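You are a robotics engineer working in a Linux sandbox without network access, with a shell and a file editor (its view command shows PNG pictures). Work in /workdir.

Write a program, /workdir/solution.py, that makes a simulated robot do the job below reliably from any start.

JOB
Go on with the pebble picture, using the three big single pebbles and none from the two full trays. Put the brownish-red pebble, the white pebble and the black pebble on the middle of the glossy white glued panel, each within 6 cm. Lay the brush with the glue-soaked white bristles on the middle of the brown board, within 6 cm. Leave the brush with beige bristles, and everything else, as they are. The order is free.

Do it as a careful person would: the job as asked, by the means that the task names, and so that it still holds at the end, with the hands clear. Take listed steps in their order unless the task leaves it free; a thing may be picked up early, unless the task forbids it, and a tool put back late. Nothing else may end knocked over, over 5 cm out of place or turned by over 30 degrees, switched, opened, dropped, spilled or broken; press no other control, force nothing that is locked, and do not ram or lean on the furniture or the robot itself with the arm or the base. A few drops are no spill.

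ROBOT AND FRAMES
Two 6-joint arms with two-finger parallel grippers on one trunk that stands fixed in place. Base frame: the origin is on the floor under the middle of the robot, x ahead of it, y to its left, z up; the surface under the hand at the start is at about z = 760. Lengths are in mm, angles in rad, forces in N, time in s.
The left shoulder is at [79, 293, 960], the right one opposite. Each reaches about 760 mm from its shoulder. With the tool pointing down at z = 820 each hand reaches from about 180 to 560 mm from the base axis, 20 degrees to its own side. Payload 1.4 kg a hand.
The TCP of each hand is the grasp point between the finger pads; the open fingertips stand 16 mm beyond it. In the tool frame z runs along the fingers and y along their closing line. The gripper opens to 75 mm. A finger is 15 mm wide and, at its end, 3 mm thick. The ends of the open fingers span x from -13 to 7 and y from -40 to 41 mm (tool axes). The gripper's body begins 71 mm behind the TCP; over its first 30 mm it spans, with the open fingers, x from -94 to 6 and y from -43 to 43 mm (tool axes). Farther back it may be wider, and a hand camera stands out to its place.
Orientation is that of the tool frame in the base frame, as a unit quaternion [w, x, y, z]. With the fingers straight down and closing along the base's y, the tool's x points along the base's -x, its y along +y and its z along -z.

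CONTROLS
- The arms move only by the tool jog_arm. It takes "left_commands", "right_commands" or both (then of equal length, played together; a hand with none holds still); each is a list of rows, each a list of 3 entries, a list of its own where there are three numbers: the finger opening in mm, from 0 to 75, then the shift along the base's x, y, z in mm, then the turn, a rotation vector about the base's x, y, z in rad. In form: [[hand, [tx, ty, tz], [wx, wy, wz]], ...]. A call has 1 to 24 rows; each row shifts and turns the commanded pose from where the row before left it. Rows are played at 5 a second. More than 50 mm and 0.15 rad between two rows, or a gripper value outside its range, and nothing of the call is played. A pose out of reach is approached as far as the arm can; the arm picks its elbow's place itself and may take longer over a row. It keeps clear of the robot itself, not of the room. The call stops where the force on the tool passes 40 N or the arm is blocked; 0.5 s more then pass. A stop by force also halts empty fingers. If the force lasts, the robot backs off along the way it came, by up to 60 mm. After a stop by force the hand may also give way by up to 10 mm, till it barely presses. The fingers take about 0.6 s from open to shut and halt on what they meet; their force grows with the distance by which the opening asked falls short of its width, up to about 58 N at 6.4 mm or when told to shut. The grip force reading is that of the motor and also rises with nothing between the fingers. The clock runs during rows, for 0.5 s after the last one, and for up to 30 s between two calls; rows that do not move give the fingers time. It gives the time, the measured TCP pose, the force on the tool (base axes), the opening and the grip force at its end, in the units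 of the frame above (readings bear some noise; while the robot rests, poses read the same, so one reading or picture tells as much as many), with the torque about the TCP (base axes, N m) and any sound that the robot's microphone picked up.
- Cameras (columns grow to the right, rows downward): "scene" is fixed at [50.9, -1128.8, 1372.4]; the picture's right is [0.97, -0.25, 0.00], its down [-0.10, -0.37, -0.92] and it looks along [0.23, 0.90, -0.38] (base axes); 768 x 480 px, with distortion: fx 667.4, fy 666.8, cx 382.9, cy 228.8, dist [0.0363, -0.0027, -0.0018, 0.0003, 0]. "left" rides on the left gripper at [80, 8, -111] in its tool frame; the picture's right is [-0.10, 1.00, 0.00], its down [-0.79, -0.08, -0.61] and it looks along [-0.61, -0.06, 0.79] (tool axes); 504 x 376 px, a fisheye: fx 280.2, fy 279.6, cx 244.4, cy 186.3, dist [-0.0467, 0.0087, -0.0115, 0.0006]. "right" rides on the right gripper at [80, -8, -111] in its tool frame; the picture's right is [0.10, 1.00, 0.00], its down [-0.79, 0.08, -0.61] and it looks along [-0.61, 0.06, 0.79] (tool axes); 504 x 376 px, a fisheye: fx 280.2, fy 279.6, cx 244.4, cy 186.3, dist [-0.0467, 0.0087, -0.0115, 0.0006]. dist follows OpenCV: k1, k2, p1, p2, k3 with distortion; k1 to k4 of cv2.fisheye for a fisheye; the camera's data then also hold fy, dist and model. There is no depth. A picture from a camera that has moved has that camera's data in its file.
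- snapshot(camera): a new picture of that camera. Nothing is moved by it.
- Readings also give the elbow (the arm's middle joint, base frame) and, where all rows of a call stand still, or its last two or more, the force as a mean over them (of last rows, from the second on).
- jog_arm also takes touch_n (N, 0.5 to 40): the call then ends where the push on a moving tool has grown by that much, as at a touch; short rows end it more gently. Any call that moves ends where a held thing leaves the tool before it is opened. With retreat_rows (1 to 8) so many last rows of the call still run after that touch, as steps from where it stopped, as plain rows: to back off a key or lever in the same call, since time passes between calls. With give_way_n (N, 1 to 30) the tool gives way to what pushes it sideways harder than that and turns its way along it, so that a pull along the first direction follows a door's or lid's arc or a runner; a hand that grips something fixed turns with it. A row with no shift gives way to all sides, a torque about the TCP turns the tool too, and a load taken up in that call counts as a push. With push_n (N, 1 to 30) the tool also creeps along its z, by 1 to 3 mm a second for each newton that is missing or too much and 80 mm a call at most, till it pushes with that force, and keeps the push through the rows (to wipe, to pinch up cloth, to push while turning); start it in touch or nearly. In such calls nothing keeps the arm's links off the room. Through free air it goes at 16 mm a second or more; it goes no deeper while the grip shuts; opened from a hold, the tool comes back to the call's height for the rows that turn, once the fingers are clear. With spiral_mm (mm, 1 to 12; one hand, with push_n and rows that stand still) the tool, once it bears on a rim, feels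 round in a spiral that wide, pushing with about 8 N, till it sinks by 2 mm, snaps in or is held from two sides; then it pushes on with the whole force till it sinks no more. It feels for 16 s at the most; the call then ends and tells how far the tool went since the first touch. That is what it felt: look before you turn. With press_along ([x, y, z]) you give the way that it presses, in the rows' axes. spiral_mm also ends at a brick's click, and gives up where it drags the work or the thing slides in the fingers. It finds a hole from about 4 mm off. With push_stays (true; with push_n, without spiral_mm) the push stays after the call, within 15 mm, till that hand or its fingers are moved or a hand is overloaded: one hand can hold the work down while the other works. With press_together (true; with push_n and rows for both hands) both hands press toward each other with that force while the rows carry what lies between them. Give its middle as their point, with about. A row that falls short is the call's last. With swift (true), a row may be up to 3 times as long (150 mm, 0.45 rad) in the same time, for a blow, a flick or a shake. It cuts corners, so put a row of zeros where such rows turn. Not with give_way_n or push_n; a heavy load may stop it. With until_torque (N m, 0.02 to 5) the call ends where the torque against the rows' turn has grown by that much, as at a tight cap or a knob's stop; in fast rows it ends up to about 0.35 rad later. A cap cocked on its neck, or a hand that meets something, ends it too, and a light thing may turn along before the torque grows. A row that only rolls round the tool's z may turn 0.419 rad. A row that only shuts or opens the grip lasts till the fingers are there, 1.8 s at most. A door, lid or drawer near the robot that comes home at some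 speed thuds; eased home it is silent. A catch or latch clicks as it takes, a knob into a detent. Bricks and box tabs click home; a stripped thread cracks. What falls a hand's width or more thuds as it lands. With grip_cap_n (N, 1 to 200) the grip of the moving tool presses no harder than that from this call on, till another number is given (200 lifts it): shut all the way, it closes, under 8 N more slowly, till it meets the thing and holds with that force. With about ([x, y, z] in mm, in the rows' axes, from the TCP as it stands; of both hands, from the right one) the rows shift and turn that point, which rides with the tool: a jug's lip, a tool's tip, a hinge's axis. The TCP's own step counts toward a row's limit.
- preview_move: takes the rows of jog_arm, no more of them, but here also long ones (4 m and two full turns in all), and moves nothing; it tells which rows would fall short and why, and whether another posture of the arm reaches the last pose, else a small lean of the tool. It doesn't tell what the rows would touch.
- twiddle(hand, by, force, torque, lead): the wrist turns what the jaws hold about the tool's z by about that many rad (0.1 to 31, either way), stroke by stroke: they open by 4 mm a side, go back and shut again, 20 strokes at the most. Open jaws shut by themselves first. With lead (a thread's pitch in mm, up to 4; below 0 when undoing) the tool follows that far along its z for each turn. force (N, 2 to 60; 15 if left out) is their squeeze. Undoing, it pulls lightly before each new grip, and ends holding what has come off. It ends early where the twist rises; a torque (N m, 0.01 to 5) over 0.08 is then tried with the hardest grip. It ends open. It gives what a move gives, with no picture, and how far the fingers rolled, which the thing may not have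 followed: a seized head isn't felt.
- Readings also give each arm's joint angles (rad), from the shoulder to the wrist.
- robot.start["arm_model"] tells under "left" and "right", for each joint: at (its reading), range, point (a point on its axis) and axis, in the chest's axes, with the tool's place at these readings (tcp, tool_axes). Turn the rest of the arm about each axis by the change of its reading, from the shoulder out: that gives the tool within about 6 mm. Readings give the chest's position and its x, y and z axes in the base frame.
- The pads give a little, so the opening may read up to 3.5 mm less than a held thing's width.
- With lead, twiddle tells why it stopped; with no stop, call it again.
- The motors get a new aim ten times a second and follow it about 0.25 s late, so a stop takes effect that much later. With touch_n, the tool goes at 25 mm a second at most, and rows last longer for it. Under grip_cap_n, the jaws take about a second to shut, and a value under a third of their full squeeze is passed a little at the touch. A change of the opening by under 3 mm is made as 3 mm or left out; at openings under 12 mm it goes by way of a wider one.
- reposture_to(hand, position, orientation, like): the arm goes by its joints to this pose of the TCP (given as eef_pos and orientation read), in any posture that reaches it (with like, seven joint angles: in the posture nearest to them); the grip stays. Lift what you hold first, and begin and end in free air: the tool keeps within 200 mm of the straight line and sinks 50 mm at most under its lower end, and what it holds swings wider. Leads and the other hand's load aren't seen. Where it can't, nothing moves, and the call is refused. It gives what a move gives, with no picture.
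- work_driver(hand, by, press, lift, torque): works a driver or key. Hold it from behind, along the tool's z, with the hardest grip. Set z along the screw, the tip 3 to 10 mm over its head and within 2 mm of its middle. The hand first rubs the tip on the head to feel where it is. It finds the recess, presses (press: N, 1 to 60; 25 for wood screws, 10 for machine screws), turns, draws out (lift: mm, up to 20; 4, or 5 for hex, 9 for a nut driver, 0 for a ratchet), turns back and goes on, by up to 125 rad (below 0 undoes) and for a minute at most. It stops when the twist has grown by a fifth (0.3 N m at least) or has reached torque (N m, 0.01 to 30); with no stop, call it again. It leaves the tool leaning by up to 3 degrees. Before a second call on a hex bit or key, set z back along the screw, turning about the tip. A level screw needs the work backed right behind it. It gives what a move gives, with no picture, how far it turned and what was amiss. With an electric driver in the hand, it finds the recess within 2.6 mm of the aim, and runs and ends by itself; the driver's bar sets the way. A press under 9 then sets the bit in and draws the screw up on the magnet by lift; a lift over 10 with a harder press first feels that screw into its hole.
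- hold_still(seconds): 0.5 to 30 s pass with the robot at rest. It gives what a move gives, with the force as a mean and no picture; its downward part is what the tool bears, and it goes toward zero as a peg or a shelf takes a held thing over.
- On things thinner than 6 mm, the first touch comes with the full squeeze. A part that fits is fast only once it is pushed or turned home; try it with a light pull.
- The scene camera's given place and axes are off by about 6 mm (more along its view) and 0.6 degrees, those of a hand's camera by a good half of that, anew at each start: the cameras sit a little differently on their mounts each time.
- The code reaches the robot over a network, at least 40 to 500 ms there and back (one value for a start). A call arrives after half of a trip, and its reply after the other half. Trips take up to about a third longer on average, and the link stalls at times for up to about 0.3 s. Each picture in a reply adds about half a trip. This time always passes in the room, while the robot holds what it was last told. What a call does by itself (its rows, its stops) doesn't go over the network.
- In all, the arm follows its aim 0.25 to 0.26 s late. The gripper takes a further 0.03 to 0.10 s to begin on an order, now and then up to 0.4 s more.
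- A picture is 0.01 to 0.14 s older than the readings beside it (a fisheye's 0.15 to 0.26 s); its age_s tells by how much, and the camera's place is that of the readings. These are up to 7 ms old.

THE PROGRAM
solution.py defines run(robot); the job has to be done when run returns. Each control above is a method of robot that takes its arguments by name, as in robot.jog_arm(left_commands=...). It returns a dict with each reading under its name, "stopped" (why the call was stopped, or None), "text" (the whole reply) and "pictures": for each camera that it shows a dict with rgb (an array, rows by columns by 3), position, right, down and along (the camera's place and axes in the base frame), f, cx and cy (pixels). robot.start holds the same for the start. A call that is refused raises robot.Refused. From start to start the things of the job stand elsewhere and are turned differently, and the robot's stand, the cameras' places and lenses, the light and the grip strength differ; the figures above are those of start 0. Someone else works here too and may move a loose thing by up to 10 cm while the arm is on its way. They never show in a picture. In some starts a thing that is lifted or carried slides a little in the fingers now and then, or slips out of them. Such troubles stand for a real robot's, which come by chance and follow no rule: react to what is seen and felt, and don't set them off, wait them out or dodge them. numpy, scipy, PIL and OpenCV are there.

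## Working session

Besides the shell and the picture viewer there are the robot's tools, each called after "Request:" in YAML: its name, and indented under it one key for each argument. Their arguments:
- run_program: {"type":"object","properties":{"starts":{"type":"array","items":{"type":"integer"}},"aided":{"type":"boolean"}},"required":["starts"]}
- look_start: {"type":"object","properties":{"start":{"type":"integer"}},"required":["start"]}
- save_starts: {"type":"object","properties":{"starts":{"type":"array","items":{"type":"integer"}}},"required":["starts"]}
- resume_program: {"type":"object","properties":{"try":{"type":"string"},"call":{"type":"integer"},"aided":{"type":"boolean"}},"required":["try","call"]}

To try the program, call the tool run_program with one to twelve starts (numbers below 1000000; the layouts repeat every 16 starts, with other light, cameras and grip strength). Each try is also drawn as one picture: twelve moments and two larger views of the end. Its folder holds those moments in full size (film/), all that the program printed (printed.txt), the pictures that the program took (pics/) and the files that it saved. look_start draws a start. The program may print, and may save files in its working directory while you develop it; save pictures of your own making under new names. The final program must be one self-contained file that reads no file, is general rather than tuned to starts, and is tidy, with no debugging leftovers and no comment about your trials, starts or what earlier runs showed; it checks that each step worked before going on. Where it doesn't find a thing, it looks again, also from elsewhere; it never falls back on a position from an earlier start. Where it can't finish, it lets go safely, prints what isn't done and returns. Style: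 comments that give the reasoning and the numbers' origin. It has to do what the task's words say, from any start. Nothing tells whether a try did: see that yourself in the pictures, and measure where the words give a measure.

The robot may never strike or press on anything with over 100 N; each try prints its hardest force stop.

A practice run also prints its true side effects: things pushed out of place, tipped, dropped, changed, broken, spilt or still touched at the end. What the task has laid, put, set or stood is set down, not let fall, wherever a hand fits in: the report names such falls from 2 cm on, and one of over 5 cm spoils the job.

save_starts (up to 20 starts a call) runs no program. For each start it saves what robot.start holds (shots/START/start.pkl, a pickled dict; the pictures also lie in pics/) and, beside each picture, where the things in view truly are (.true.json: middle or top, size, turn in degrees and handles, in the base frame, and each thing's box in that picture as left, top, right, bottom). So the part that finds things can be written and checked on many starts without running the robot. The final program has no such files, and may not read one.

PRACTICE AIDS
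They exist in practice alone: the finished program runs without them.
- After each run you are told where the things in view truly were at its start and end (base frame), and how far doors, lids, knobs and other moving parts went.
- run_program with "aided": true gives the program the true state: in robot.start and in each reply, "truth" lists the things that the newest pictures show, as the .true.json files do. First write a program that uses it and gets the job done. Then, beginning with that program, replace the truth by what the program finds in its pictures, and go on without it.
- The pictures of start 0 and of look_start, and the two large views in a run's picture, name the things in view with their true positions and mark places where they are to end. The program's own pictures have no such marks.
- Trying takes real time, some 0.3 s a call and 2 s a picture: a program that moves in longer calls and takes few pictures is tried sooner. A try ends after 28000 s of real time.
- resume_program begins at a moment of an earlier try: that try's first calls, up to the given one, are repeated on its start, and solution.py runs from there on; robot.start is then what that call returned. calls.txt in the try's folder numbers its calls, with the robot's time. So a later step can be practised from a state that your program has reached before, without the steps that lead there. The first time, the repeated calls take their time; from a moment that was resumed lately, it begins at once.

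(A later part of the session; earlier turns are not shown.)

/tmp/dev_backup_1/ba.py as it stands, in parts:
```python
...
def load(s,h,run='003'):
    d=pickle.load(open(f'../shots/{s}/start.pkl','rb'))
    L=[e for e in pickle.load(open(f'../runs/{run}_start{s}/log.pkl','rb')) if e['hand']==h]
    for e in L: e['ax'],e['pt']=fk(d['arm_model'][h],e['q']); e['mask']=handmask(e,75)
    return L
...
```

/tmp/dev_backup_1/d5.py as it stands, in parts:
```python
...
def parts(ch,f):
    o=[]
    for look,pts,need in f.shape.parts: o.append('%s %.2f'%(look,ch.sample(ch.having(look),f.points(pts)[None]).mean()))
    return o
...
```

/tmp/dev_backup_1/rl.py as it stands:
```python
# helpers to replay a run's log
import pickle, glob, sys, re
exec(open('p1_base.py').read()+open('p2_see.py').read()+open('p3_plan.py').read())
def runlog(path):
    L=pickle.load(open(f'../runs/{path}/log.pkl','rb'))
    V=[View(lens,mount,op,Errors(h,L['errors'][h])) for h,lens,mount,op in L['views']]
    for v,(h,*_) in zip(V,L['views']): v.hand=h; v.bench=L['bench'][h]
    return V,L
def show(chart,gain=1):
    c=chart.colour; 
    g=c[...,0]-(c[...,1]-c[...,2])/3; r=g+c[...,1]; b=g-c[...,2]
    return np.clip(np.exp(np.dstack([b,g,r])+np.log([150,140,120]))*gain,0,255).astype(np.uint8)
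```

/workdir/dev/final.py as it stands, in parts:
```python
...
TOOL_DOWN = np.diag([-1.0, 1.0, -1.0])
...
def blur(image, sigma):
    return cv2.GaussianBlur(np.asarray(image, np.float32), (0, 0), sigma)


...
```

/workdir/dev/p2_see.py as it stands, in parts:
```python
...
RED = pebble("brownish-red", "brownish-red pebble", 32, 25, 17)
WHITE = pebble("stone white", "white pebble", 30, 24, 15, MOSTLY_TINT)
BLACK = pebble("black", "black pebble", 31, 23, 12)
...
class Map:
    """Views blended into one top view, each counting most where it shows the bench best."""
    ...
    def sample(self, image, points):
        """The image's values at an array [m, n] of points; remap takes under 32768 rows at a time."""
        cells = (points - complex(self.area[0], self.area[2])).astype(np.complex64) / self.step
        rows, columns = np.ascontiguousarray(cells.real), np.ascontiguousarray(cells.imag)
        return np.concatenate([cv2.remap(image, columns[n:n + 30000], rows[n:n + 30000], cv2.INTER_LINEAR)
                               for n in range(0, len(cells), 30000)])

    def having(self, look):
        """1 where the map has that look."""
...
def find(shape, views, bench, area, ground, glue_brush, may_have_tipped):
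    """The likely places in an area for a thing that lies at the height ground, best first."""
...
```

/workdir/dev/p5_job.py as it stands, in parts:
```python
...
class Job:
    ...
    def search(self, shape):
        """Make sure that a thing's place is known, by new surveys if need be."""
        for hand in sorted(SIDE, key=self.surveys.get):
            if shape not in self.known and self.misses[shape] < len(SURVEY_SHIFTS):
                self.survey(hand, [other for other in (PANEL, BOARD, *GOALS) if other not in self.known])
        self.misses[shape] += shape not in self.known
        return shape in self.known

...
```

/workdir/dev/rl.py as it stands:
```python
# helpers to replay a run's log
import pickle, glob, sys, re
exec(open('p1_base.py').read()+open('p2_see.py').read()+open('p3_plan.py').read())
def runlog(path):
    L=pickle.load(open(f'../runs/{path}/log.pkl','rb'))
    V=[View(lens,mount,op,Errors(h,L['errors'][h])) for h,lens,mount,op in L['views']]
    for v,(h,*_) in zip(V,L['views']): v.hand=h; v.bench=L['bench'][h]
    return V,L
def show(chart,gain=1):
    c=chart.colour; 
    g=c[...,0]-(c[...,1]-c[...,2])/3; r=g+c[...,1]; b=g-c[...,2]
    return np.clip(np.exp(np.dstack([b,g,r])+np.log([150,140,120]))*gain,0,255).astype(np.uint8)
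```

View /tmp/a.png

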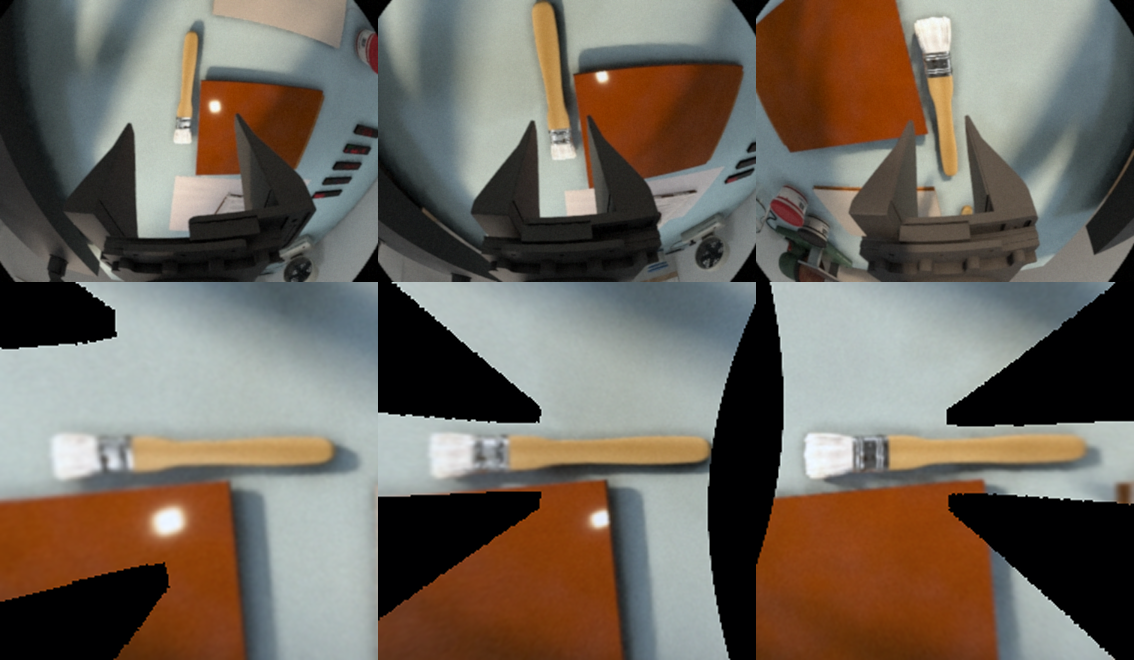

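```bash
cd /workdir/dev && grep -H " sink dz" ../runs/01*/log.txt | awk '{for(i=1;i<=NF;i++) if($i=="dz" && $(i+1)>7.5 && $(i+5)=="True") print}' | cut -c1-190; grep -E "SIMSLIP|TAKE|ease_down|set_jaws 0|stop|find (black)|TRACE" ../runs/016_start149/log.txt | cut -c1-175 | tail -24
```

```text
../runs/016_start149/log.txt: 218.2 #121     l sink dz 18.1 n 4 -> True [571.7 -34.0 805.4] (-33 40 -1) op 27.4 gf 28 lead [-1.1 0.5 -6.2]
../runs/016_start151/log.txt: 229.4 #117     l sink dz 8.8 n 8 -> True [315.0 244.9 787.3] (40 0 0) op 47.0 gf 0 lead [-2.2 -0.7 -10.9]
../runs/016_start151/log.txt: 262.9 #141     l sink dz 7.9 n 9 -> True [316.2 245.1 787.0] (25 -7 0) op 47.0 gf 0 lead [-5.5 -1.3 -12.6]
../runs/016_start152/log.txt: 734.0 #529     l sink dz 7.8 n 9 -> True [405.9 209.8 785.4] (91 -25 -2) op 37.4 gf 0 lead [-6.5 0.5 -12.8]
 393.3 #256 SIMSLIP black pebble 10 16 [507.1 -73.1 826.7] 0.0
 406.2 #267   find black pebble [33] 768.0 (511-72j) => 498.0 -120.8 yaw 149  score 0.87
 412.9 #271   find black pebble [35] 768.0 (498-121j) => 499.2 -120.0 yaw 145  score 0.89
 416.5 #274 TAKE  black pebble  
 418.3 #276   find black pebble [36] 768.0 (499-120j) => 498.7 -119.7 yaw 142  score 0.88
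 427.2 #285     r ease_down dz -0.3 n 9 -> None [495.5 -119.4 787.0] (-34 8 0) op 46.9 gf 0 lead [-1.6 -2.3 -2.1]
 427.2 #285     TRACE 30.1/-3.5 22.7/-0.9 20.4/-3.8 14.5/-2.8 10.1/-3.3 5.8/-2.3 4.6/-3.2 1.7/-2.2 -0.3/-2.1
 430.6 #287     r set_jaws 0 n 2 -> None [503.3 -114.7 794.4] (-35 9 2) op 9.2 gf 31 lead [-9.3 -7.0 -10.3]
 431.9 #288      stop right stopped in row 3 (right hand): the held thing left the tool; the commanded pose is now the measured one
 438.4 #292 TAKE FAILED
 449.5 #298   find black pebble [38] 768.0 (499-120j) => 506.1 -119.4 yaw 131  score 0.90
 452.8 #301 TAKE  black pebble  
 455.4 #303   find black pebble [39] 768.0 (506-119j) => 507.2 -118.6 yaw 128  score 0.92
 466.0 #314     r ease_down dz -1.6 n 11 -> None [505.3 -119.3 784.9] (-60 0 0) op 46.9 gf 0 lead [-1.4 -0.6 -6.9]
 466.0 #314     TRACE 31.6/-4.4 25.8/-3.6 23.9/-6.9 19.4/-7.4 13.0/-6.0 9.4/-6.8 8.0/-8.6 5.3/-7.8 4.1/-8.6 2.1/-8.8 -1.6/-6.9
 468.8 #316     r set_jaws 0 n 2 -> None [503.3 -119.7 782.9] (-60 0 0) op 20.7 gf 27 lead [0.5 -0.2 -4.8]
 485.9 #329     r ease_down dz -1.9 n 11 -> None [543.8 -22.2 785.7] (-1 34 1) op 20.7 gf 28 lead [-1.2 0.6 -8.5]
 485.9 #329     TRACE 25.3/1.7 23.2/-1.4 22.1/-5.5 21.3/-9.9 15.7/-9.2 12.1/-10.6 7.3/-9.8 5.7/-10.2 3.4/-10.0 1.2/-9.8 -1.9/-8.5
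 496.4 #337   find black pebble [40] 768.0 (548-22j) => 555.3 -21.7 yaw 6  score 0.80
 515.0 #346 TAKE  glue brush  
 536.9 #367     l set_jaws 0 n 2 -> None [283.8 209.3 780.7] (4 0 0) op 16.1 gf 28 lead [-1.8 2.7 -1.0]
 552.3 #379     l ease_down dz 0.1 n 10 -> None [540.0 234.8 785.1] (82 0 -1) op 16.1 gf 28 lead [-2.5 2.3 -6.5]
 552.3 #379     TRACE 33.1/-6.3 28.0/-6.3 23.1/-6.3 17.5/-5.7 13.4/-6.7 8.1/-5.8 5.1/-5.5 4.1/-6.5 2.7/-7.1 0.1/-6.5
 585.9 #400   find black pebble [50] 768.0 (555-22j) => 553.6 -20.2 yaw 13  score 0.85
```

```bash
cd /workdir/dev && for r in 147 151; do echo == $r; grep -E "SIMSLIP|TAKE|ease_down|set_jaws 0|stop|FAILED|SURVEY|find (black|white|brownish|glued)" ../runs/016_start$r/log.txt | grep -v "0, 1, 2, 3\|7, 8, 9" | cut -c1-135 | sed 's/ op \([0-9.]*\) gf.*/ op \1/' | awk '/find/{s=$NF; if (s!="None" && s+0>0.74) next} {print}' | head -48; done
```

```text
== 147
   0.0 #  0 SURVEY left 
  31.2 # 15 SURVEY right 
  94.0 # 32   find glued panel [14] 760.0 (489-119j) => 490.6 -125.3 yaw 54  score 0.59
 101.5 # 37 TAKE  brownish-red pebble  
 123.5 # 60     r set_jaws 0 n 2 -> None [306.6 -31.4 775.0] (34 0 0) op 22.4
 130.8 # 63 SIMSLIP brownish-red pebble 7 12 [443.6 -78.1 827.0] 0.0
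 133.5 # 66 CARRY FAILED
 145.9 # 76   find glued panel [18] 760.0 (491-125j) => 493.1 -154.3 yaw 142  score 0.34
 150.7 # 78   find glued panel [19] 760.0 (491-125j) => 494.3 -126.9 yaw 53  score 0.54
 150.7 # 78   find glued panel [18, 19] 760.0 (491-125j) => 464.5 -131.0 yaw 144  score 0.37
 161.0 # 81   find glued panel [20] 760.0 (491-125j) => 490.2 -115.8 yaw 55  score 0.33
 161.0 # 81   find glued panel [18, 19, 20] 760.0 (491-125j) => 489.6 -122.8 yaw 55  score 0.38
 161.0 # 81 INSPECT FAILED
 161.0 # 81 SURVEY left 
 196.4 # 96   find glued panel [21, 22, 23, 24, 25, 26, 27] 760.0 None => 487.0 -117.2 yaw 54  score 0.70
 207.6 #100   find glued panel [28] 760.0 (487-117j) => 493.0 -153.3 yaw 142  score 0.33
 212.6 #102   find glued panel [29] 760.0 (487-117j) => 493.0 -13.3 yaw 1  score 0.33
 212.6 #102   find glued panel [28, 29] 760.0 (487-117j) => 473.1 18.8 yaw 88  score 0.27
 232.8 #110 TAKE  brownish-red pebble  
 244.5 #122     r ease_down dz -0.9 n 10 -> None [414.2 -56.7 777.6] (13 0 0) op 46.9
 247.3 #124     r set_jaws 0 n 2 -> None [411.7 -57.3 774.1] (14 0 0) op 22.4
 260.3 #136     r ease_down dz -0.4 n 10 -> None [502.2 -100.3 787.4] (24 18 0) op 22.4
 274.3 #146   find glued panel [34] 760.0 (496-126j) => 493.7 -126.9 yaw 53  score 0.67
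 282.1 #151 TAKE  white pebble  
 306.8 #177     r set_jaws 0 n 2 -> None [350.6 54.4 776.3] (-12 8 0) op 21.2
 314.9 #180 SIMSLIP white pebble 11 18 [472.8 -96.3 819.2] 0.0
 317.5 #183 CARRY FAILED
 327.8 #191   find white pebble [37] 768.0 (474-95j) => 389.9 -28.0 yaw 50  score 0.69
 327.8 #191   find white pebble [37] 760.0 (390-28j) => 389.5 -22.1 yaw 50  score 0.71
 337.2 #198 TAKE  white pebble  
 366.0 #228     r set_jaws 0 n 2 -> None [386.4 -23.0 776.3] (43 -1 0) op 21.4
 380.8 #241     r ease_down dz 0.6 n 11 -> None [520.9 -147.4 788.4] (49 18 -1) op 21.4
 403.4 #256 TAKE  black pebble  
 435.1 #289     r set_jaws 0 n 2 -> None [225.2 -125.5 786.7] (92 0 0) op 0.0
 441.4 #293 TAKE FAILED
 447.9 #297   find glued panel [45] 760.0 (493-126j) => 474.8 -39.6 yaw 90  score 0.32
 461.4 #304 TAKE  black pebble  
 499.8 #338      stop right stopped in row 1 (right hand): the held thing left the tool; the commanded pose is now the measured one
 500.7 #339     r set_jaws 0 n 2 -> None [221.0 -121.2 787.5] (-61 -9 0) op 0.0
 507.0 #343 TAKE FAILED
 517.2 #349   find glued panel [49] 760.0 (499-129j) => 493.0 -128.1 yaw 57  score 0.47
 522.8 #351   find glued panel [50] 760.0 (499-129j) => 498.3 -130.5 yaw 55  score 0.60
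 531.0 #357 TAKE  black pebble  
 555.0 #381     r set_jaws 0 n 2 -> None [224.3 -118.7 780.9] (83 -16 0) op 20.9
 563.1 #384 SIMSLIP black pebble 11 18 [407.5 -132.9 821.3] 0.0
 565.7 #387 CARRY FAILED
 579.1 #397   find glued panel [54] 760.0 (498-130j) => 493.2 -128.6 yaw 57  score 0.58
 586.3 #402 TAKE  black pebble  
== 151
   0.0 #  0 SURVEY left 
  32.6 # 15 SURVEY right 
 107.3 # 38 TAKE  brownish-red pebble  
 133.2 # 63     r set_jaws 0 n 2 -> None [297.8 6.2 776.8] (141 0 -1) op 22.4
 142.6 # 66 SIMSLIP brownish-red pebble 16 30 [449.4 3.6 826.0] 0.0
 145.4 # 69 CARRY FAILED
 155.8 # 77   find brownish-red pebble [17] 760.0 (450+6j) => None
 159.8 # 79   find brownish-red pebble [18] 760.0 (450+6j) => None
 159.8 # 79   find brownish-red pebble [17, 18] 760.0 (450+6j) => None
 167.1 # 82   find brownish-red pebble [19] 760.0 (450+6j) => None
 167.1 # 82   find brownish-red pebble [17, 18, 19] 760.0 (450+6j) => None
 167.1 # 82 INSPECT FAILED
 167.1 # 82 SURVEY left 
 206.0 #100   find brownish-red pebble [20, 21, 22, 23, 24, 25, 26] 760.0 None => 315.4 244.6 yaw 36  score 0.73
 216.3 #104   find brownish-red pebble [28] 760.0 (315+245j) => 314.8 245.2 yaw 40 EDGE score 0.66
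 219.5 #107 TAKE  brownish-red pebble  
 236.1 #121 TAKE FAILED
 251.9 #130 TAKE  brownish-red pebble  
 269.5 #145 TAKE FAILED
 285.2 #154 TAKE  brownish-red pebble  
 307.8 #176     l set_jaws 0 n 2 -> None [314.5 245.2 784.3] (25 8 -1) op 22.1
 325.7 #189     l ease_down dz 2.7 n 11 -> None [580.0 -8.3 790.0] (-31 42 0) op 22.1
 356.8 #206 TAKE  white pebble  
 384.5 #233     r set_jaws 0 n 2 -> None [251.7 114.4 776.5] (110 8 0) op 21.4
 393.2 #236 SIMSLIP white pebble 13 21 [451.2 0.4 820.3] 0.0
 396.2 #239 CARRY FAILED
 416.6 #254 TAKE  white pebble  
 455.4 #292     r set_jaws 0 n 2 -> None [414.6 27.2 774.4] (53 15 0) op 21.4
 472.0 #306     r ease_down dz -0.1 n 12 -> None [533.8 -41.0 787.8] (29 29 0) op 21.4
 502.8 #323 TAKE  black pebble  
 528.5 #348     l set_jaws 0 n 2 -> None [273.4 -52.9 782.4] (-100 0 0) op 20.8
 536.7 #351 SIMSLIP black pebble 10 18 [457.6 -11.2 827.0] 0.0
 539.6 #354 CARRY FAILED
 559.9 #369 TAKE  black pebble  
 582.0 #390     l set_jaws 0 n 2 -> None [404.2 -42.8 779.2] (-27 17 0) op 20.8
 596.7 #402     l ease_down dz 0.4 n 10 -> None [552.5 15.8 788.1] (-45 35 -1) op 20.8
 622.2 #417 TAKE  glue brush  
 640.1 #433     l set_jaws 0 n 2 -> None [300.2 289.3 781.8] (44 16 -1) op 13.1
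 655.8 #445     l ease_down dz -0.0 n 10 -> None [547.4 219.9 786.3] (-9 17 0) op 12.8
 686.3 #464   find white pebble [61] 768.0 (549-35j) => 597.6 -12.5 yaw 17 (630 -43 0.57)  score 0.63
 693.6 #468   find black pebble [63] 768.0 (557+9j) => 620.1 76.9 yaw 65 EDGE score 0.70
 693.6 #468   find black pebble [63] 760.0 (620+77j) => 628.4 86.8 yaw 69 EDGE score 0.46
```

```bash
cd /workdir/dev && awk '$1>660' ../runs/016_start151/log.txt | grep -v "move err\|relax\|set_jaws" | cut -c1-150; echo; awk '$1>403 && $1<502' ../runs/016_start147/log.txt | grep -E "sink|hover|set_jaws 0" | cut -c1-170
```

```text
 662.5 #449 INSPECT  glue brush
 666.8 #453     look 56
 666.8 #453   find glue brush [56] 768.0 (550+220j) => 552.4 218.9 yaw 170  score 0.93
 666.8 #453 INSPECT  brown board
 669.4 #455     look 57
 669.4 #455   find brown board [57] 760.0 (548+216j) => 544.4 212.5 yaw 0  score 0.88
 669.4 #455 INSPECT  glue brush
 671.8 #457     look 58
 671.8 #457   find glue brush [58] 768.0 (552+219j) => 552.6 218.6 yaw 170  score 0.94
 676.3 #458 INSPECT  glued panel
 680.8 #460     look 59
 680.8 #460   find glued panel [59] 760.0 (564-23j) => 554.1 -25.7 yaw 13  score 0.83
 680.8 #460 INSPECT  brownish-red pebble
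 684.3 #462     look 60
 684.3 #462   find brownish-red pebble [60] 768.0 (591-14j) => 537.1 -38.0 yaw 177 EDGE score 0.86
 684.3 #462 INSPECT  white pebble
 686.3 #464     look 61
 686.3 #464   find white pebble [61] 768.0 (549-35j) => 597.6 -12.5 yaw 17 (630 -43 0.57)  score 0.63
 690.6 #466     look 62
 690.6 #466   find white pebble [62] 768.0 (549-35j) => 515.1 -89.1 yaw 32  score 0.82
 690.6 #466 INSPECT  black pebble
 693.6 #468     look 63
 693.6 #468   find black pebble [63] 768.0 (557+9j) => 620.1 76.9 yaw 65 EDGE score 0.70
 693.6 #468   find black pebble [63] 760.0 (620+77j) => 628.4 86.8 yaw 69 EDGE score 0.46
 693.6 #468 MOVE white pebble
 693.6 #468 INSPECT  glued panel 
 696.4 #470     look 64
 696.4 #470   find glued panel [64] 760.0 (554-26j) => 556.0 -30.8 yaw 13 (605 -10 0.62)  score 0.82
 696.4 #470 INSPECT  white pebble 
 699.6 #472     look 65
 699.6 #472   find white pebble [65] 768.0 (515-89j) => 546.3 -38.7 yaw 39 EDGE score 0.85
 699.6 #472 MOVE black pebble
 704.6 #473 INSPECT  glued panel 
 709.2 #475     look 66
 709.2 #475   find glued panel [66] 760.0 (556-31j) => 556.1 -25.4 yaw 15 (586 -25 0.67)  score 0.87
 709.2 #475 INSPECT  black pebble 
 713.3 #477     look 67
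 713.3 #477   find black pebble [67] 768.0 (620+77j) => 559.2 12.7 yaw 128  score 0.76
 713.3 #477 INSPECT  brown board
 716.5 #479     look 68
 716.5 #479   find brown board [68] 760.0 (544+213j) => 545.7 216.2 yaw 0  score 0.89
 716.5 #479 INSPECT  glue brush
 719.0 #481     look 69
 719.0 #481   find glue brush [69] 768.0 (553+219j) => 552.8 219.2 yaw 170  score 0.93
 723.5 #482 INSPECT  glued panel
 728.0 #484     look 70
 728.0 #484   find glued panel [70] 760.0 (556-25j) => 553.3 -25.3 yaw 13  score 0.83
 728.0 #484 INSPECT  brownish-red pebble
 731.4 #486     look 71
 731.4 #486   find brownish-red pebble [71] 768.0 (537-38j) => 581.1 -16.5 yaw 0 EDGE score 0.88
 731.4 #486 INSPECT  white pebble
 733.5 #488     look 72
 733.5 #488   find white pebble [72] 768.0 (546-39j) => 548.0 -35.0 yaw 32 EDGE score 0.89
 733.5 #488 INSPECT  black pebble
 735.9 #490     look 73
 735.9 #490   find black pebble [73] 768.0 (559+13j) => 555.8 11.3 yaw 107  score 0.85

 418.1 #272     r sink dz -3.3 n 14 -> True [225.3 -123.1 775.2] (92 1 0) op 46.9 gf 0 lead [-4.4 -6.0 -15.8]
 431.6 #287     r hover err [-2.9 -3.5 1.7] n 15 -> None [222.3 -127.0 780.2] (92 0 0) op 46.9 gf 0 lead [-0.8 -0.9 -3.1]
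 435.1 #289     r set_jaws 0 n 2 -> None [225.2 -125.5 786.7] (92 0 0) op 0.0 gf 0 lead [-3.6 -2.3 -9.8]
 483.4 #321     r sink dz -3.0 n 14 -> True [225.9 -122.1 776.0] (-60 -8 0) op 49.6 gf 0 lead [-7.0 -0.6 -16.2]
 497.7 #337     r hover err [-4.8 -3.1 3.0] n 16 -> None [218.2 -125.0 782.0] (-61 -8 -1) op 49.5 gf 0 lead [-0.5 1.2 -4.3]
 500.7 #339     r set_jaws 0 n 2 -> None [221.0 -121.2 787.5] (-61 -9 0) op 0.0 gf 30 lead [0.2 -0.1 -0.1]
```

```bash
cd /workdir/dev && export OMP_NUM_THREADS=1 && python - <<'E'
exec(open('rl.py').read())
V,L=runlog('016_start151'); W,_=runlog('016_start147')
ims=[V[i].rgb[...,::-1] for i in (61,63)]+[W[i].rgb[...,::-1] for i in (14,18)]
cv2.imwrite('/tmp/a.png',np.vstack([np.hstack(ims[:2]),np.hstack(ims[2:])]))
E
```

```text
(no output)
```

View /tmp/a.png

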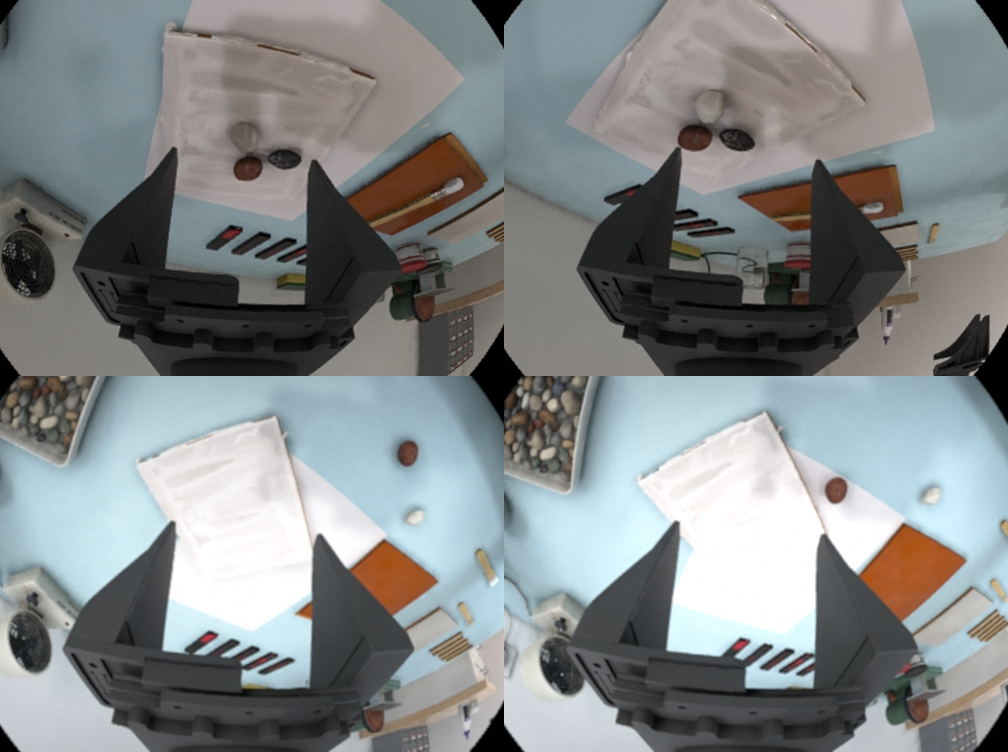

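```bash
cd /workdir/dev && export OMP_NUM_THREADS=1 && python - <<'E'
exec(open('rl.py').read())
np.set_printoptions(precision=2,suppress=True)
V,L=runlog('016_start151')
P={'red':581-15j,'white':548-35j,'black':556+11j,'panel':530-70j}
ims=[]
for i,sh in ((60,RED),(61,WHITE),(62,WHITE),(63,BLACK),(71,RED),(72,WHITE),(73,BLACK)):
    v=V[i]; A=(430,700,-160,110); m=Map([v],A,776,1.25,v.bench)
    print(i,v.hand,v.bench,{k:m.sample(blur(m.colour,2),np.array([[p]]))[0,0] for k,p in P.items()})
    print('   ',[(round(c.spot.real),round(c.spot.imag),round(c.score,2),c.on_edge) for c in find(sh,[v],v.bench,A,768,None,True)[:5]])
    ims.append(np.hstack([show(m),np.dstack([m.having(sh.parts[0][0])*255,m.having('plain')*128,m.seen*60]).astype(np.uint8)]))
cv2.imwrite('/tmp/a.png',cv2.resize(np.vstack([np.hstack(ims[:2]),np.hstack(ims[2:4])]),None,fx=1.3,fy=1.3))
E
```

```text
60 right [ 4.92 -0.12 -0.03] {'red': array([0.23, 0.16, 0.02], dtype=float32), 'white': array([-0.5 ,  0.41,  0.14], dtype=float32), 'black': array([0.27, 0.16, 0.05], dtype=float32), 'panel': array([0.25, 0.16, 0.05], dtype=float32)}
    [(537, -38, 0.86, True), (538, -38, 0.85, False), (661, 58, 0.24, True)]
61 right [ 4.92 -0.12 -0.03] {'red': array([-0.35,  0.2 ,  0.09], dtype=float32), 'white': array([-0.05,  0.19,  0.08], dtype=float32), 'black': array([0.  , 0.19, 0.08], dtype=float32), 'panel': array([0.16, 0.17, 0.04], dtype=float32)}
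    [(598, -12, 0.63, False), (598, -15, 0.6, True), (630, -43, 0.57, True), (688, -35, 0.49, True), (497, -83, 0.45, False)]
62 right [ 4.92 -0.12 -0.03] {'red': array([ 0.04, -0.  , -0.01], dtype=float32), 'white': array([0.18, 0.16, 0.03], dtype=float32), 'black': array([-0.89,  0.73,  0.67], dtype=float32), 'panel': array([-1.06,  0.43,  0.17], dtype=float32)}
    [(515, -89, 0.82, False), (514, -88, 0.68, True), (539, -25, 0.51, True), (586, -38, 0.47, False), (597, -110, 0.46, True)]
63 right [ 4.92 -0.12 -0.03] {'red': array([0.14, 0.17, 0.05], dtype=float32), 'white': array([0.07, 0.17, 0.06], dtype=float32), 'black': array([0.02, 0.2 , 0.08], dtype=float32), 'panel': array([-3.57,  0.13,  0.03], dtype=float32)}
    [(620, 77, 0.53, True), (630, 82, 0.3, False), (625, 62, 0.24, False)]
71 right [ 4.92 -0.12 -0.03] {'red': array([-0.82,  0.52,  0.17], dtype=float32), 'white': array([-0.04,  0.17,  0.1 ], dtype=float32), 'black': array([-1.01,  0.15,  0.04], dtype=float32), 'panel': array([0.11, 0.17, 0.04], dtype=float32)}
    [(581, -16, 0.89, True), (581, -16, 0.87, False)]
72 right [ 4.92 -0.12 -0.03] {'red': array([-0.72,  0.51,  0.16], dtype=float32), 'white': array([0.04, 0.17, 0.11], dtype=float32), 'black': array([-0.91,  0.15,  0.04], dtype=float32), 'panel': array([0.22, 0.17, 0.04], dtype=float32)}
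    [(548, -35, 0.9, True), (548, -35, 0.85, False), (610, -94, 0.51, True), (575, -62, 0.45, True), (521, 27, 0.44, True)]
73 right [ 4.92 -0.12 -0.03] {'red': array([-0.75,  0.5 ,  0.16], dtype=float32), 'white': array([0.15, 0.16, 0.08], dtype=float32), 'black': array([-1.11,  0.17,  0.07], dtype=float32), 'panel': array([0.17, 0.17, 0.04], dtype=float32)}
    [(556, 11, 0.85, False), (552, 12, 0.42, True)]
```

View /tmp/a.png

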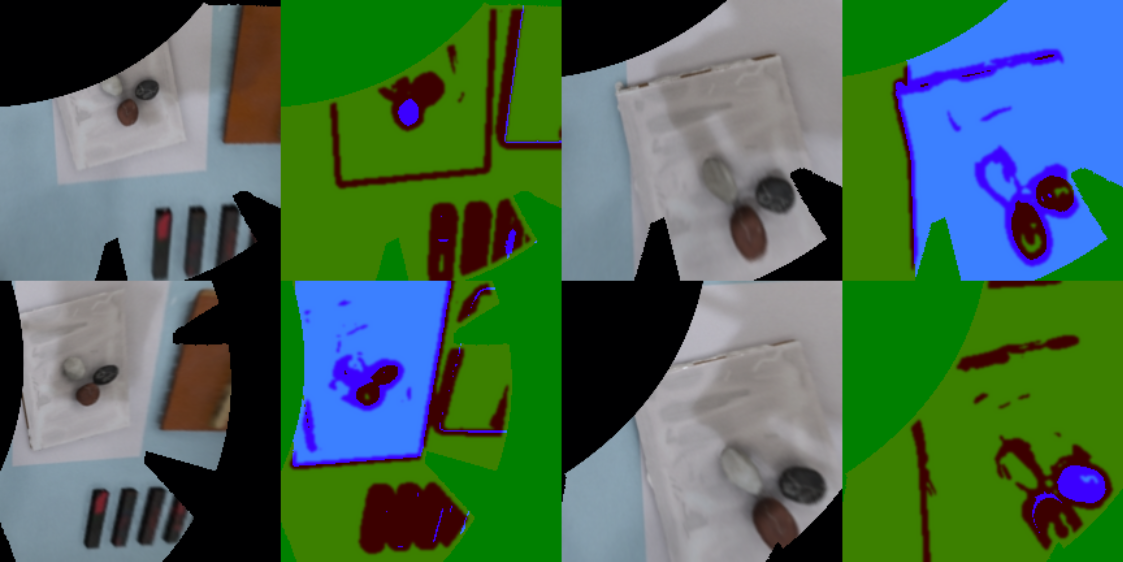

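```bash
cd /workdir/dev && export OMP_NUM_THREADS=1 && python - <<'E'
exec(open('rl.py').read())
np.set_printoptions(precision=1,suppress=True)
V,L=runlog('016_start151')
print({k:(v if k!='rgb' else 0) for k,v in V[60].lens.items()})
for i in range(56,68): print(i,V[i].hand,V[i].lens.get('age_s'),V[i].place,np.abs(V[i].rgb.astype(int)-V[i-1].rgb).mean().round(1))
ims=[cv2.resize(V[i].rgb[...,::-1],(378,282)) for i in range(59,65)]
cv2.imwrite('/tmp/a.png',np.vstack([np.hstack(ims[:3]),np.hstack(ims[3:])]))
E
awk '$1>675 && $1<700' ../runs/016_start151/log.txt | grep "move err\|look" | cut -c1-150; ls ../runs/016_start151/pics | tail -32 | head -14
```

```text
{'position': array([452.8, -85.2, 924.6]), 'right': array([-0.5,  0.9, -0.1]), 'down': array([0.4, 0.3, 0.9]), 'along': array([ 0.8,  0.4, -0.5]), 'f': 280.2, 'cx': 244.4, 'cy': 186.3, 'fy': 279.6, 'dist': array([-0.,  0., -0.,  0.]), 'model': 'fisheye', 'age_s': 0.214, 'rgb': 0}
56 left 0.161 [410.5 254.9 992.8] 42.9
57 left 0.174 [ 363.5  261.4 1011.2] 17.3
58 left 0.16 [ 413.4  254.2 1003.2] 17.2
59 right 0.219 [ 351.7  -69.6 1001.4] 50.2
60 right 0.214 [440.  -76.9 920.9] 27.4
61 right 0.232 [409.5 -94.4 940.5] 26.1
62 right 0.222 [ 526.7 -197.1  912.2] 28.5
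63 right 0.222 [ 459.1 -123.1  927.2] 25.2
64 right 0.225 [ 397.7 -168.7  995. ] 17.1
65 right 0.226 [ 404.9 -159.2  962. ] 17.1
66 left 0.166 [357.3  54.3 987.9] 30.6
67 left 0.165 [462.1 113.6 914.8] 30.0
 676.3 #458     l move err [2.5 1.1 -4.0] n 1 -> True [302.5 401.1 976.0] (0 0 0) op 74.6 gf 0 lead [-2.6 -1.2 3.9]
 680.8 #459     r move err [4.2 -0.1 9.9] n 1 -> True [461.9 -42.3 914.2] (10 17 0) op 74.9 gf 0 lead [-3.9 0.3 -9.7]
 680.8 #460     look 59
 684.3 #461     r move err [-0.8 -0.2 -4.3] n 1 -> True [554.5 -27.8 853.1] (20 26 -1) op 74.9 gf 0 lead [1.0 0.4 3.5]
 684.3 #462     look 60
 686.3 #463     r move err [5.8 2.7 13.1] n 1 -> True [526.0 -42.3 871.5] (20 25 0) op 74.9 gf 0 lead [-5.9 -2.8 -12.0]
 686.3 #464     look 61
 690.6 #465     r move err [-2.5 -0.1 -8.9] n 1 -> True [539.7 -72.2 845.9] (79 25 2) op 74.9 gf 0 lead [2.7 0.4 7.8]
 690.6 #466     look 62
 693.6 #467     r move err [6.3 1.1 16.1] n 1 -> True [539.0 -18.8 868.2] (51 31 -2) op 74.9 gf 0 lead [-6.4 -1.1 -15.1]
 693.6 #468     look 63
 696.4 #469     r move err [4.0 3.9 -1.5] n 1 -> True [475.5 -91.1 902.9] (40 14 1) op 74.9 gf 0 lead [-3.9 -3.8 0.7]
 696.4 #470     look 64
 699.6 #471     r move err [3.6 4.6 13.3] n 1 -> True [499.3 -95.7 874.4] (30 17 0) op 74.9 gf 0 lead [-3.4 -4.4 -13.1]
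 699.6 #472     look 65
503_left.json
503_left.png
506_right.json
506_right.png
508_right.json
508_right.png
510_right.json
510_right.png
512_right.json
512_right.png
514_right.json
514_right.png
516_right.json
516_right.png
```

View /tmp/a.png

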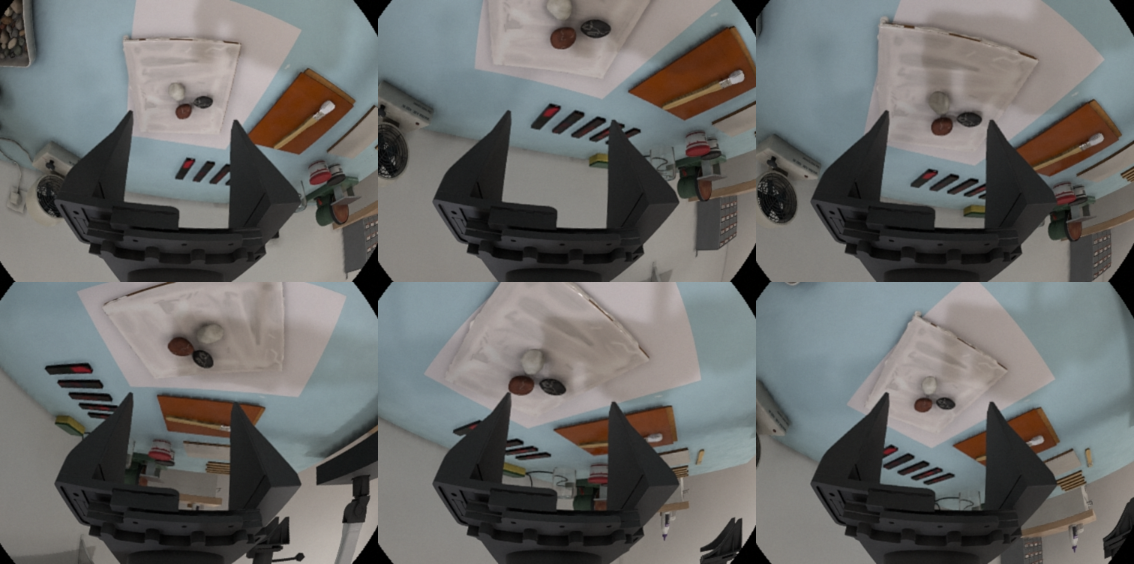

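```bash
cd /workdir/dev && export OMP_NUM_THREADS=1 && cat > d16.py <<'E'
exec(open('rl.py').read())
import os
def ang(R):
    y,p,r=Rotation.from_matrix(R@TOOL_DOWN).as_euler('ZYX',degrees=True); return np.array([y,-p,r])
for d in sorted(glob.glob('../runs/'+sys.argv[1])):
    if not os.path.exists(d+'/log.pkl'): continue
    V,L=runlog(os.path.basename(d)); last=None; out=[]; n=0
    for l in open(d+'/log.txt'):
        m=re.search(r'-> \S+ \[(\S+) (\S+) (\S+)\] \((\S+) (\S+) (\S+)\)',l)
        if m: last=np.array(list(map(float,m.groups())))
        m=re.search(r'look (\d+)',l)
        if m and int(m[1])>=14:
            v=V[int(m[1])]; dp=np.linalg.norm(v.tcp-last[:3]); n+=1
            if dp>2.5: out.append('%s%s:%.0fmm/%.0f°@p%.0f'%(m[1],v.hand[0],dp,ang(v.tool)[1]-last[4],last[4]))
    print(os.path.basename(d),n,' '.join(out))
E
python d16.py '01[0-6]*'
```

```text
010_start101 70 
010_start103 23 
010_start104 26 
010_start106 22 
011_start112 27 
011_start113 22 
011_start115 22 
011_start116 38 
011_start117 22 
011_start118 22 
012_start119 22 
012_start121 22 
012_start123 27 
012_start124 22 
012_start125 22 
012_start126 230 
012_start127 22 
012_start132 22 
013_start126 10 
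014_start140 73 
014_start141 47 
014_start142 65 
014_start143 44 
014_start144 38 
014_start146 41 
016_start140 35 
016_start143 33 
016_start147 64 
016_start149 37 
016_start151 60 19r:4mm/-0°@p2 60r:3mm/1°@p26 61r:3mm/-0°@p25 62r:4mm/-0°@p25 63r:3mm/0°@p31
016_start152 84 
```

```bash
cd /workdir && cat > solution.py <<'E'
import numpy as np, cv2, pickle
def run(robot):
    ims=[]; np.set_printoptions(precision=2,suppress=True,linewidth=200)
    for i in range(14):
        r=robot.snapshot(camera='right'); p=r['pictures']['right']; ims.append(p['rgb'][...,2::-1])
        print(r['clock'],np.array(r['right_eef_pos']),np.array(r['right_joint angles']))
        if i==7: robot.hold_still(seconds=3)
    pickle.dump(ims,open('ims.pkl','wb'))
E
```

```text
(no output)
```

Request:
resume_program:
  try: "016_start151"
  call: 461

```text
start 151: the program crashed; ended at 685 s after 1 calls; force stops 0; side effects: none; picture: runs/017_start151/film.png
truly, at the start (base frame, mm): large veined round pebble middle [295.0, 3.0, 768.0], turned 138.0 degrees; glued panel top [562.0, -23.0, 768.0], turned -79.0 degrees; large chipped pebble middle [249.0, 117.0, 767.0], turned -59.0 degrees; large veined round pebble middle [273.0, -54.0, 766.0], turned 81.0 degrees; glue brush middle [323.0, 278.0, 764.0], turned -130.0 degrees; brown board top [547.0, 213.0, 768.0], turned -92.0 degrees; painted board middle [542.0, 213.0, 764.0], turned -92.0 degrees; small long pebble middle [400.0, -278.0, 766.0], turned -166.0 degrees; veined round pebble middle [391.0, -290.0, 767.0], turned 66.0 degrees; paint brush middle [385.0, 499.0, 764.0], turned 88.0 degrees; small veined angular pebble middle [415.0, -280.0, 767.0], turned 22.0 degrees; chipped pebble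 middle [406.0, -290.0, 768.0], turned 111.0 degrees; round pebble middle [400.0, -306.0, 769.0], turned -29.0 degrees; paper sheet middle [550.0, 0.0, 760.0], its own corners [[402.0, 105.0, 760.0], [401.0, -105.0, 761.0], [698.0, -105.0, 761.0], [699.0, 105.0, 760.0]], 100% lying open; large angular pebble middle [429.0, -291.0, 771.0], turned -136.0 degrees; small veined round pebble middle [390.0, -314.0, 766.0], turned -67.0 degrees
truly, at the end (base frame, mm): large veined round pebble middle [581.0, -13.0, 776.0], turned -13.0 degrees; glued panel top [558.0, -25.0, 768.0], turned -76.0 degrees; large chipped pebble middle [548.0, -33.0, 776.0], turned -143.0 degrees; large veined round pebble middle [555.0, 11.0, 774.0], turned 139.0 degrees; glue brush middle [553.0, 218.0, 772.0], turned 170.0 degrees; brown board top [547.0, 213.0, 768.0], turned -92.0 degrees; glued panel middle [557.0, -22.0, 764.0], turned -76.0 degrees; paper sheet middle [545.0, -3.0, 760.0], its own corners [[391.0, 94.0, 760.0], [402.0, -116.0, 761.0], [699.0, -100.0, 761.0], [688.0, 110.0, 760.0]], 100% lying open; paint brush middle [385.0, 499.0, 764.0], turned 88.0 degrees; painted board middle [542.0, 213.0, 764.0], turned -92.0 degrees; red-tipped slat middle [800.0, 50.0, 764.0], turned -90.0 degrees; speckled angular pebble middle [506.0, -281.0, 768.0], turned -110.0 degrees; small round pebble middle [489.0, -280.0, 767.0], turned -137.0 degrees; blue-dabbed slat middle [800.0, 100.0, 764.0], turned -90.0 degrees; long pebble middle [468.0, -279.0, 766.0], turned -156.0 degrees; long pebble middle [480.0, -288.0, 767.0], turned 101.0 degrees
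Traceback (most recent call last):
  File "solution.py", line 6, in run
    print(r['clock'],np.array(r['right_eef_pos']),np.array(r['right_joint angles']))
          ~^^^^^^^^^
KeyError: 'clock'
```

```bash
cd /workdir && cat > solution.py <<'E'
import numpy as np, cv2, pickle
def run(robot):
    ims=[]; np.set_printoptions(precision=2,suppress=True,linewidth=200)
    for i in range(12):
        r=robot.snapshot(camera='right'); p=r['pictures']['right']; ims.append(p['rgb'][...,2::-1])
        print(np.array(p['position']),np.degrees(np.arcsin(p['along'][2])).round(1),end=' | ')
        if i in(5,8):
            r=robot.hold_still(seconds=2); print('\nhold',r['clock'],np.array(r['right_eef_pos']),np.array(r['right_joint angles']),r['right_force'])
    pickle.dump(ims,open('ims.pkl','wb'))
E
```

```text
(no output)
```

Request:
resume_program:
  try: "016_start151"
  call: 461

```text
start 151: the program ran to its end; ended at 694 s after 14 calls; force stops 0; side effects: none; picture: runs/018_start151/film.png
truly, at the start (base frame, mm): large veined round pebble middle [295.0, 3.0, 768.0], turned 138.0 degrees; glued panel top [562.0, -23.0, 768.0], turned -79.0 degrees; large chipped pebble middle [249.0, 117.0, 767.0], turned -59.0 degrees; large veined round pebble middle [273.0, -54.0, 766.0], turned 81.0 degrees; glue brush middle [323.0, 278.0, 764.0], turned -130.0 degrees; brown board top [547.0, 213.0, 768.0], turned -92.0 degrees; painted board middle [542.0, 213.0, 764.0], turned -92.0 degrees; small long pebble middle [400.0, -278.0, 766.0], turned -166.0 degrees; veined round pebble middle [391.0, -290.0, 767.0], turned 66.0 degrees; paint brush middle [385.0, 499.0, 764.0], turned 88.0 degrees; small veined angular pebble middle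 [415.0, -280.0, 767.0], turned 22.0 degrees; chipped pebble middle [406.0, -290.0, 768.0], turned 111.0 degrees; round pebble middle [400.0, -306.0, 769.0], turned -29.0 degrees; paper sheet middle [550.0, 0.0, 760.0], its own corners [[402.0, 105.0, 760.0], [401.0, -105.0, 761.0], [698.0, -105.0, 761.0], [699.0, 105.0, 760.0]], 100% lying open; large angular pebble middle [429.0, -291.0, 771.0], turned -136.0 degrees; small veined round pebble middle [390.0, -314.0, 766.0], turned -67.0 degrees
truly, at the end (base frame, mm): large veined round pebble middle [581.0, -13.0, 776.0], turned -13.0 degrees; glued panel top [558.0, -25.0, 768.0], turned -76.0 degrees; large chipped pebble middle [548.0, -33.0, 776.0], turned -143.0 degrees; large veined round pebble middle [555.0, 11.0, 774.0], turned 139.0 degrees; glue brush middle [553.0, 218.0, 772.0], turned 170.0 degrees; brown board top [547.0, 213.0, 768.0], turned -92.0 degrees; glued panel middle [557.0, -22.0, 764.0], turned -76.0 degrees; paper sheet middle [545.0, -3.0, 760.0], its own corners [[391.0, 94.0, 760.0], [402.0, -116.0, 761.0], [699.0, -100.0, 761.0], [688.0, 110.0, 760.0]], 100% lying open; paint brush middle [385.0, 499.0, 764.0], turned 88.0 degrees; painted board middle [542.0, 213.0, 764.0], turned -92.0 degrees; speckled angular pebble middle [506.0, -281.0, 768.0], turned -110.0 degrees; small round pebble middle [489.0, -280.0, 767.0], turned -137.0 degrees; long pebble middle [468.0, -279.0, 766.0], turned -156.0 degrees; long pebble middle [480.0, -288.0, 767.0], turned 101.0 degrees; long pebble middle [452.0, -280.0, 767.0], turned 14.0 degrees; red-tipped slat middle [800.0, 50.0, 764.0], turned -90.0 degrees
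[452.8 -85.1 924.6] -29.9 | [453.  -85.  924.5] -29.8 | [453.  -84.9 924.5] -29.8 | [452.2 -85.4 923.2] -30.2 | [452.2 -85.4 923.2] -30.2 | [452.2 -85.4 923.2] -30.2 | 
hold 689.3 [558.6 -36.4 850.9] [0.5  1.18 0.   0.52 1.06 1.65 0.09] [9.7, 5.8, 0.9]
[452.1 -85.5 923.3] -30.2 | [452.1 -85.5 923.3] -30.2 | [452.1 -85.6 923.3] -30.2 | 
hold 693.1 [558.6 -36.5 851. ] [0.5  1.18 0.   0.52 1.06 1.65 0.09] [9.0, 6.3, 0.1]
[452.1 -85.6 923.4] -30.2 | [452.1 -85.6 923.4] -30.2 | [452.1 -85.6 923.4] -30.2 |
```

```bash
cd /workdir && python - <<'E'
import pickle,cv2,numpy as np
ims=pickle.load(open('runs/018_start151/ims.pkl','rb'))
c=[cv2.resize(np.ascontiguousarray(i),(252,188)) for i in ims]
cv2.imwrite('/tmp/a.png',np.vstack([np.hstack(c[i:i+4]) for i in (0,4,8)]))
E
```

```text
(no output)
```

View /tmp/a.png

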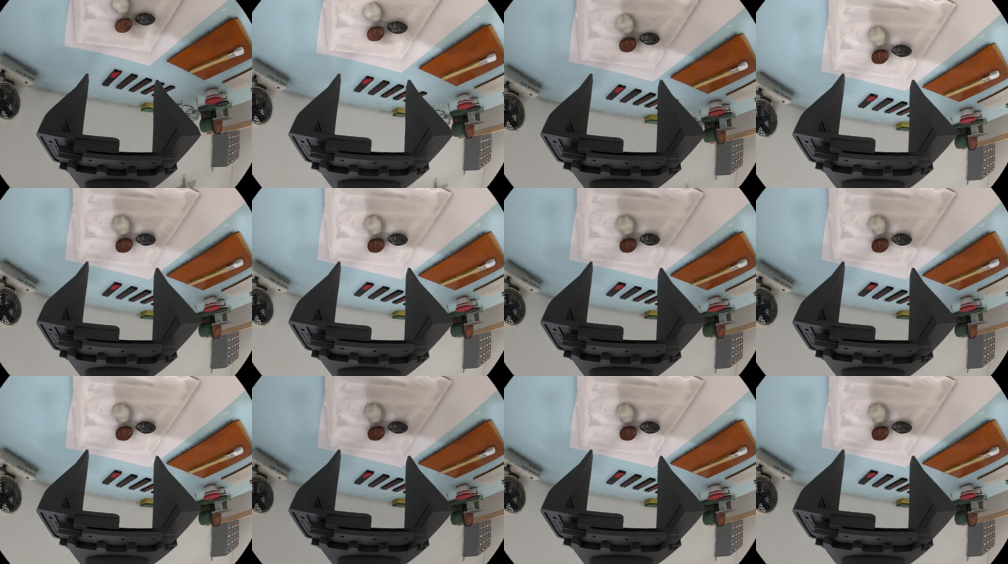

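```bash
cd /workdir/dev && export OMP_NUM_THREADS=1 && python - <<'E'
import pickle,cv2,numpy as np
ims=pickle.load(open('../runs/018_start151/ims.pkl','rb'))
g=[cv2.GaussianBlur(np.log(i.mean(2).astype(np.float32)+8),(0,0),1.5) for i in ims]
for a,b in zip(g,g[1:]):
    d=a-b; d-=np.median(d); print('%.3f/%.3f'%tuple(np.percentile(abs(d),[95,99])),end='  ')
print()
E
sed -e 's/if dp>2.5: out.append(.*/out.append(dp)/' -e 's/print(os.path.basename(d),n.*/ALL+=out/' -e 's/^import os/import os; ALL=[]/' d16.py > /tmp/d16b.py; echo "print(len(ALL),np.percentile(ALL,[50,75,90,95,98,99]).round(2),np.sort(ALL)[-25:].round(1))" >> /tmp/d16b.py; python /tmp/d16b.py '01[146]*'
```

```text
0.664/1.124  0.716/1.162  0.721/1.185  0.074/0.171  0.016/0.031  0.020/0.048  0.016/0.030  0.016/0.032  0.023/0.057  0.018/0.039  0.016/0.029  
774 [0.54 0.79 1.07 1.21 1.42 1.68] [1.3 1.3 1.3 1.4 1.4 1.4 1.4 1.4 1.4 1.4 1.4 1.5 1.5 1.5 1.5 1.5 1.7 1.7
 1.8 2.  2.9 3.  3.3 3.7 4.5]
```

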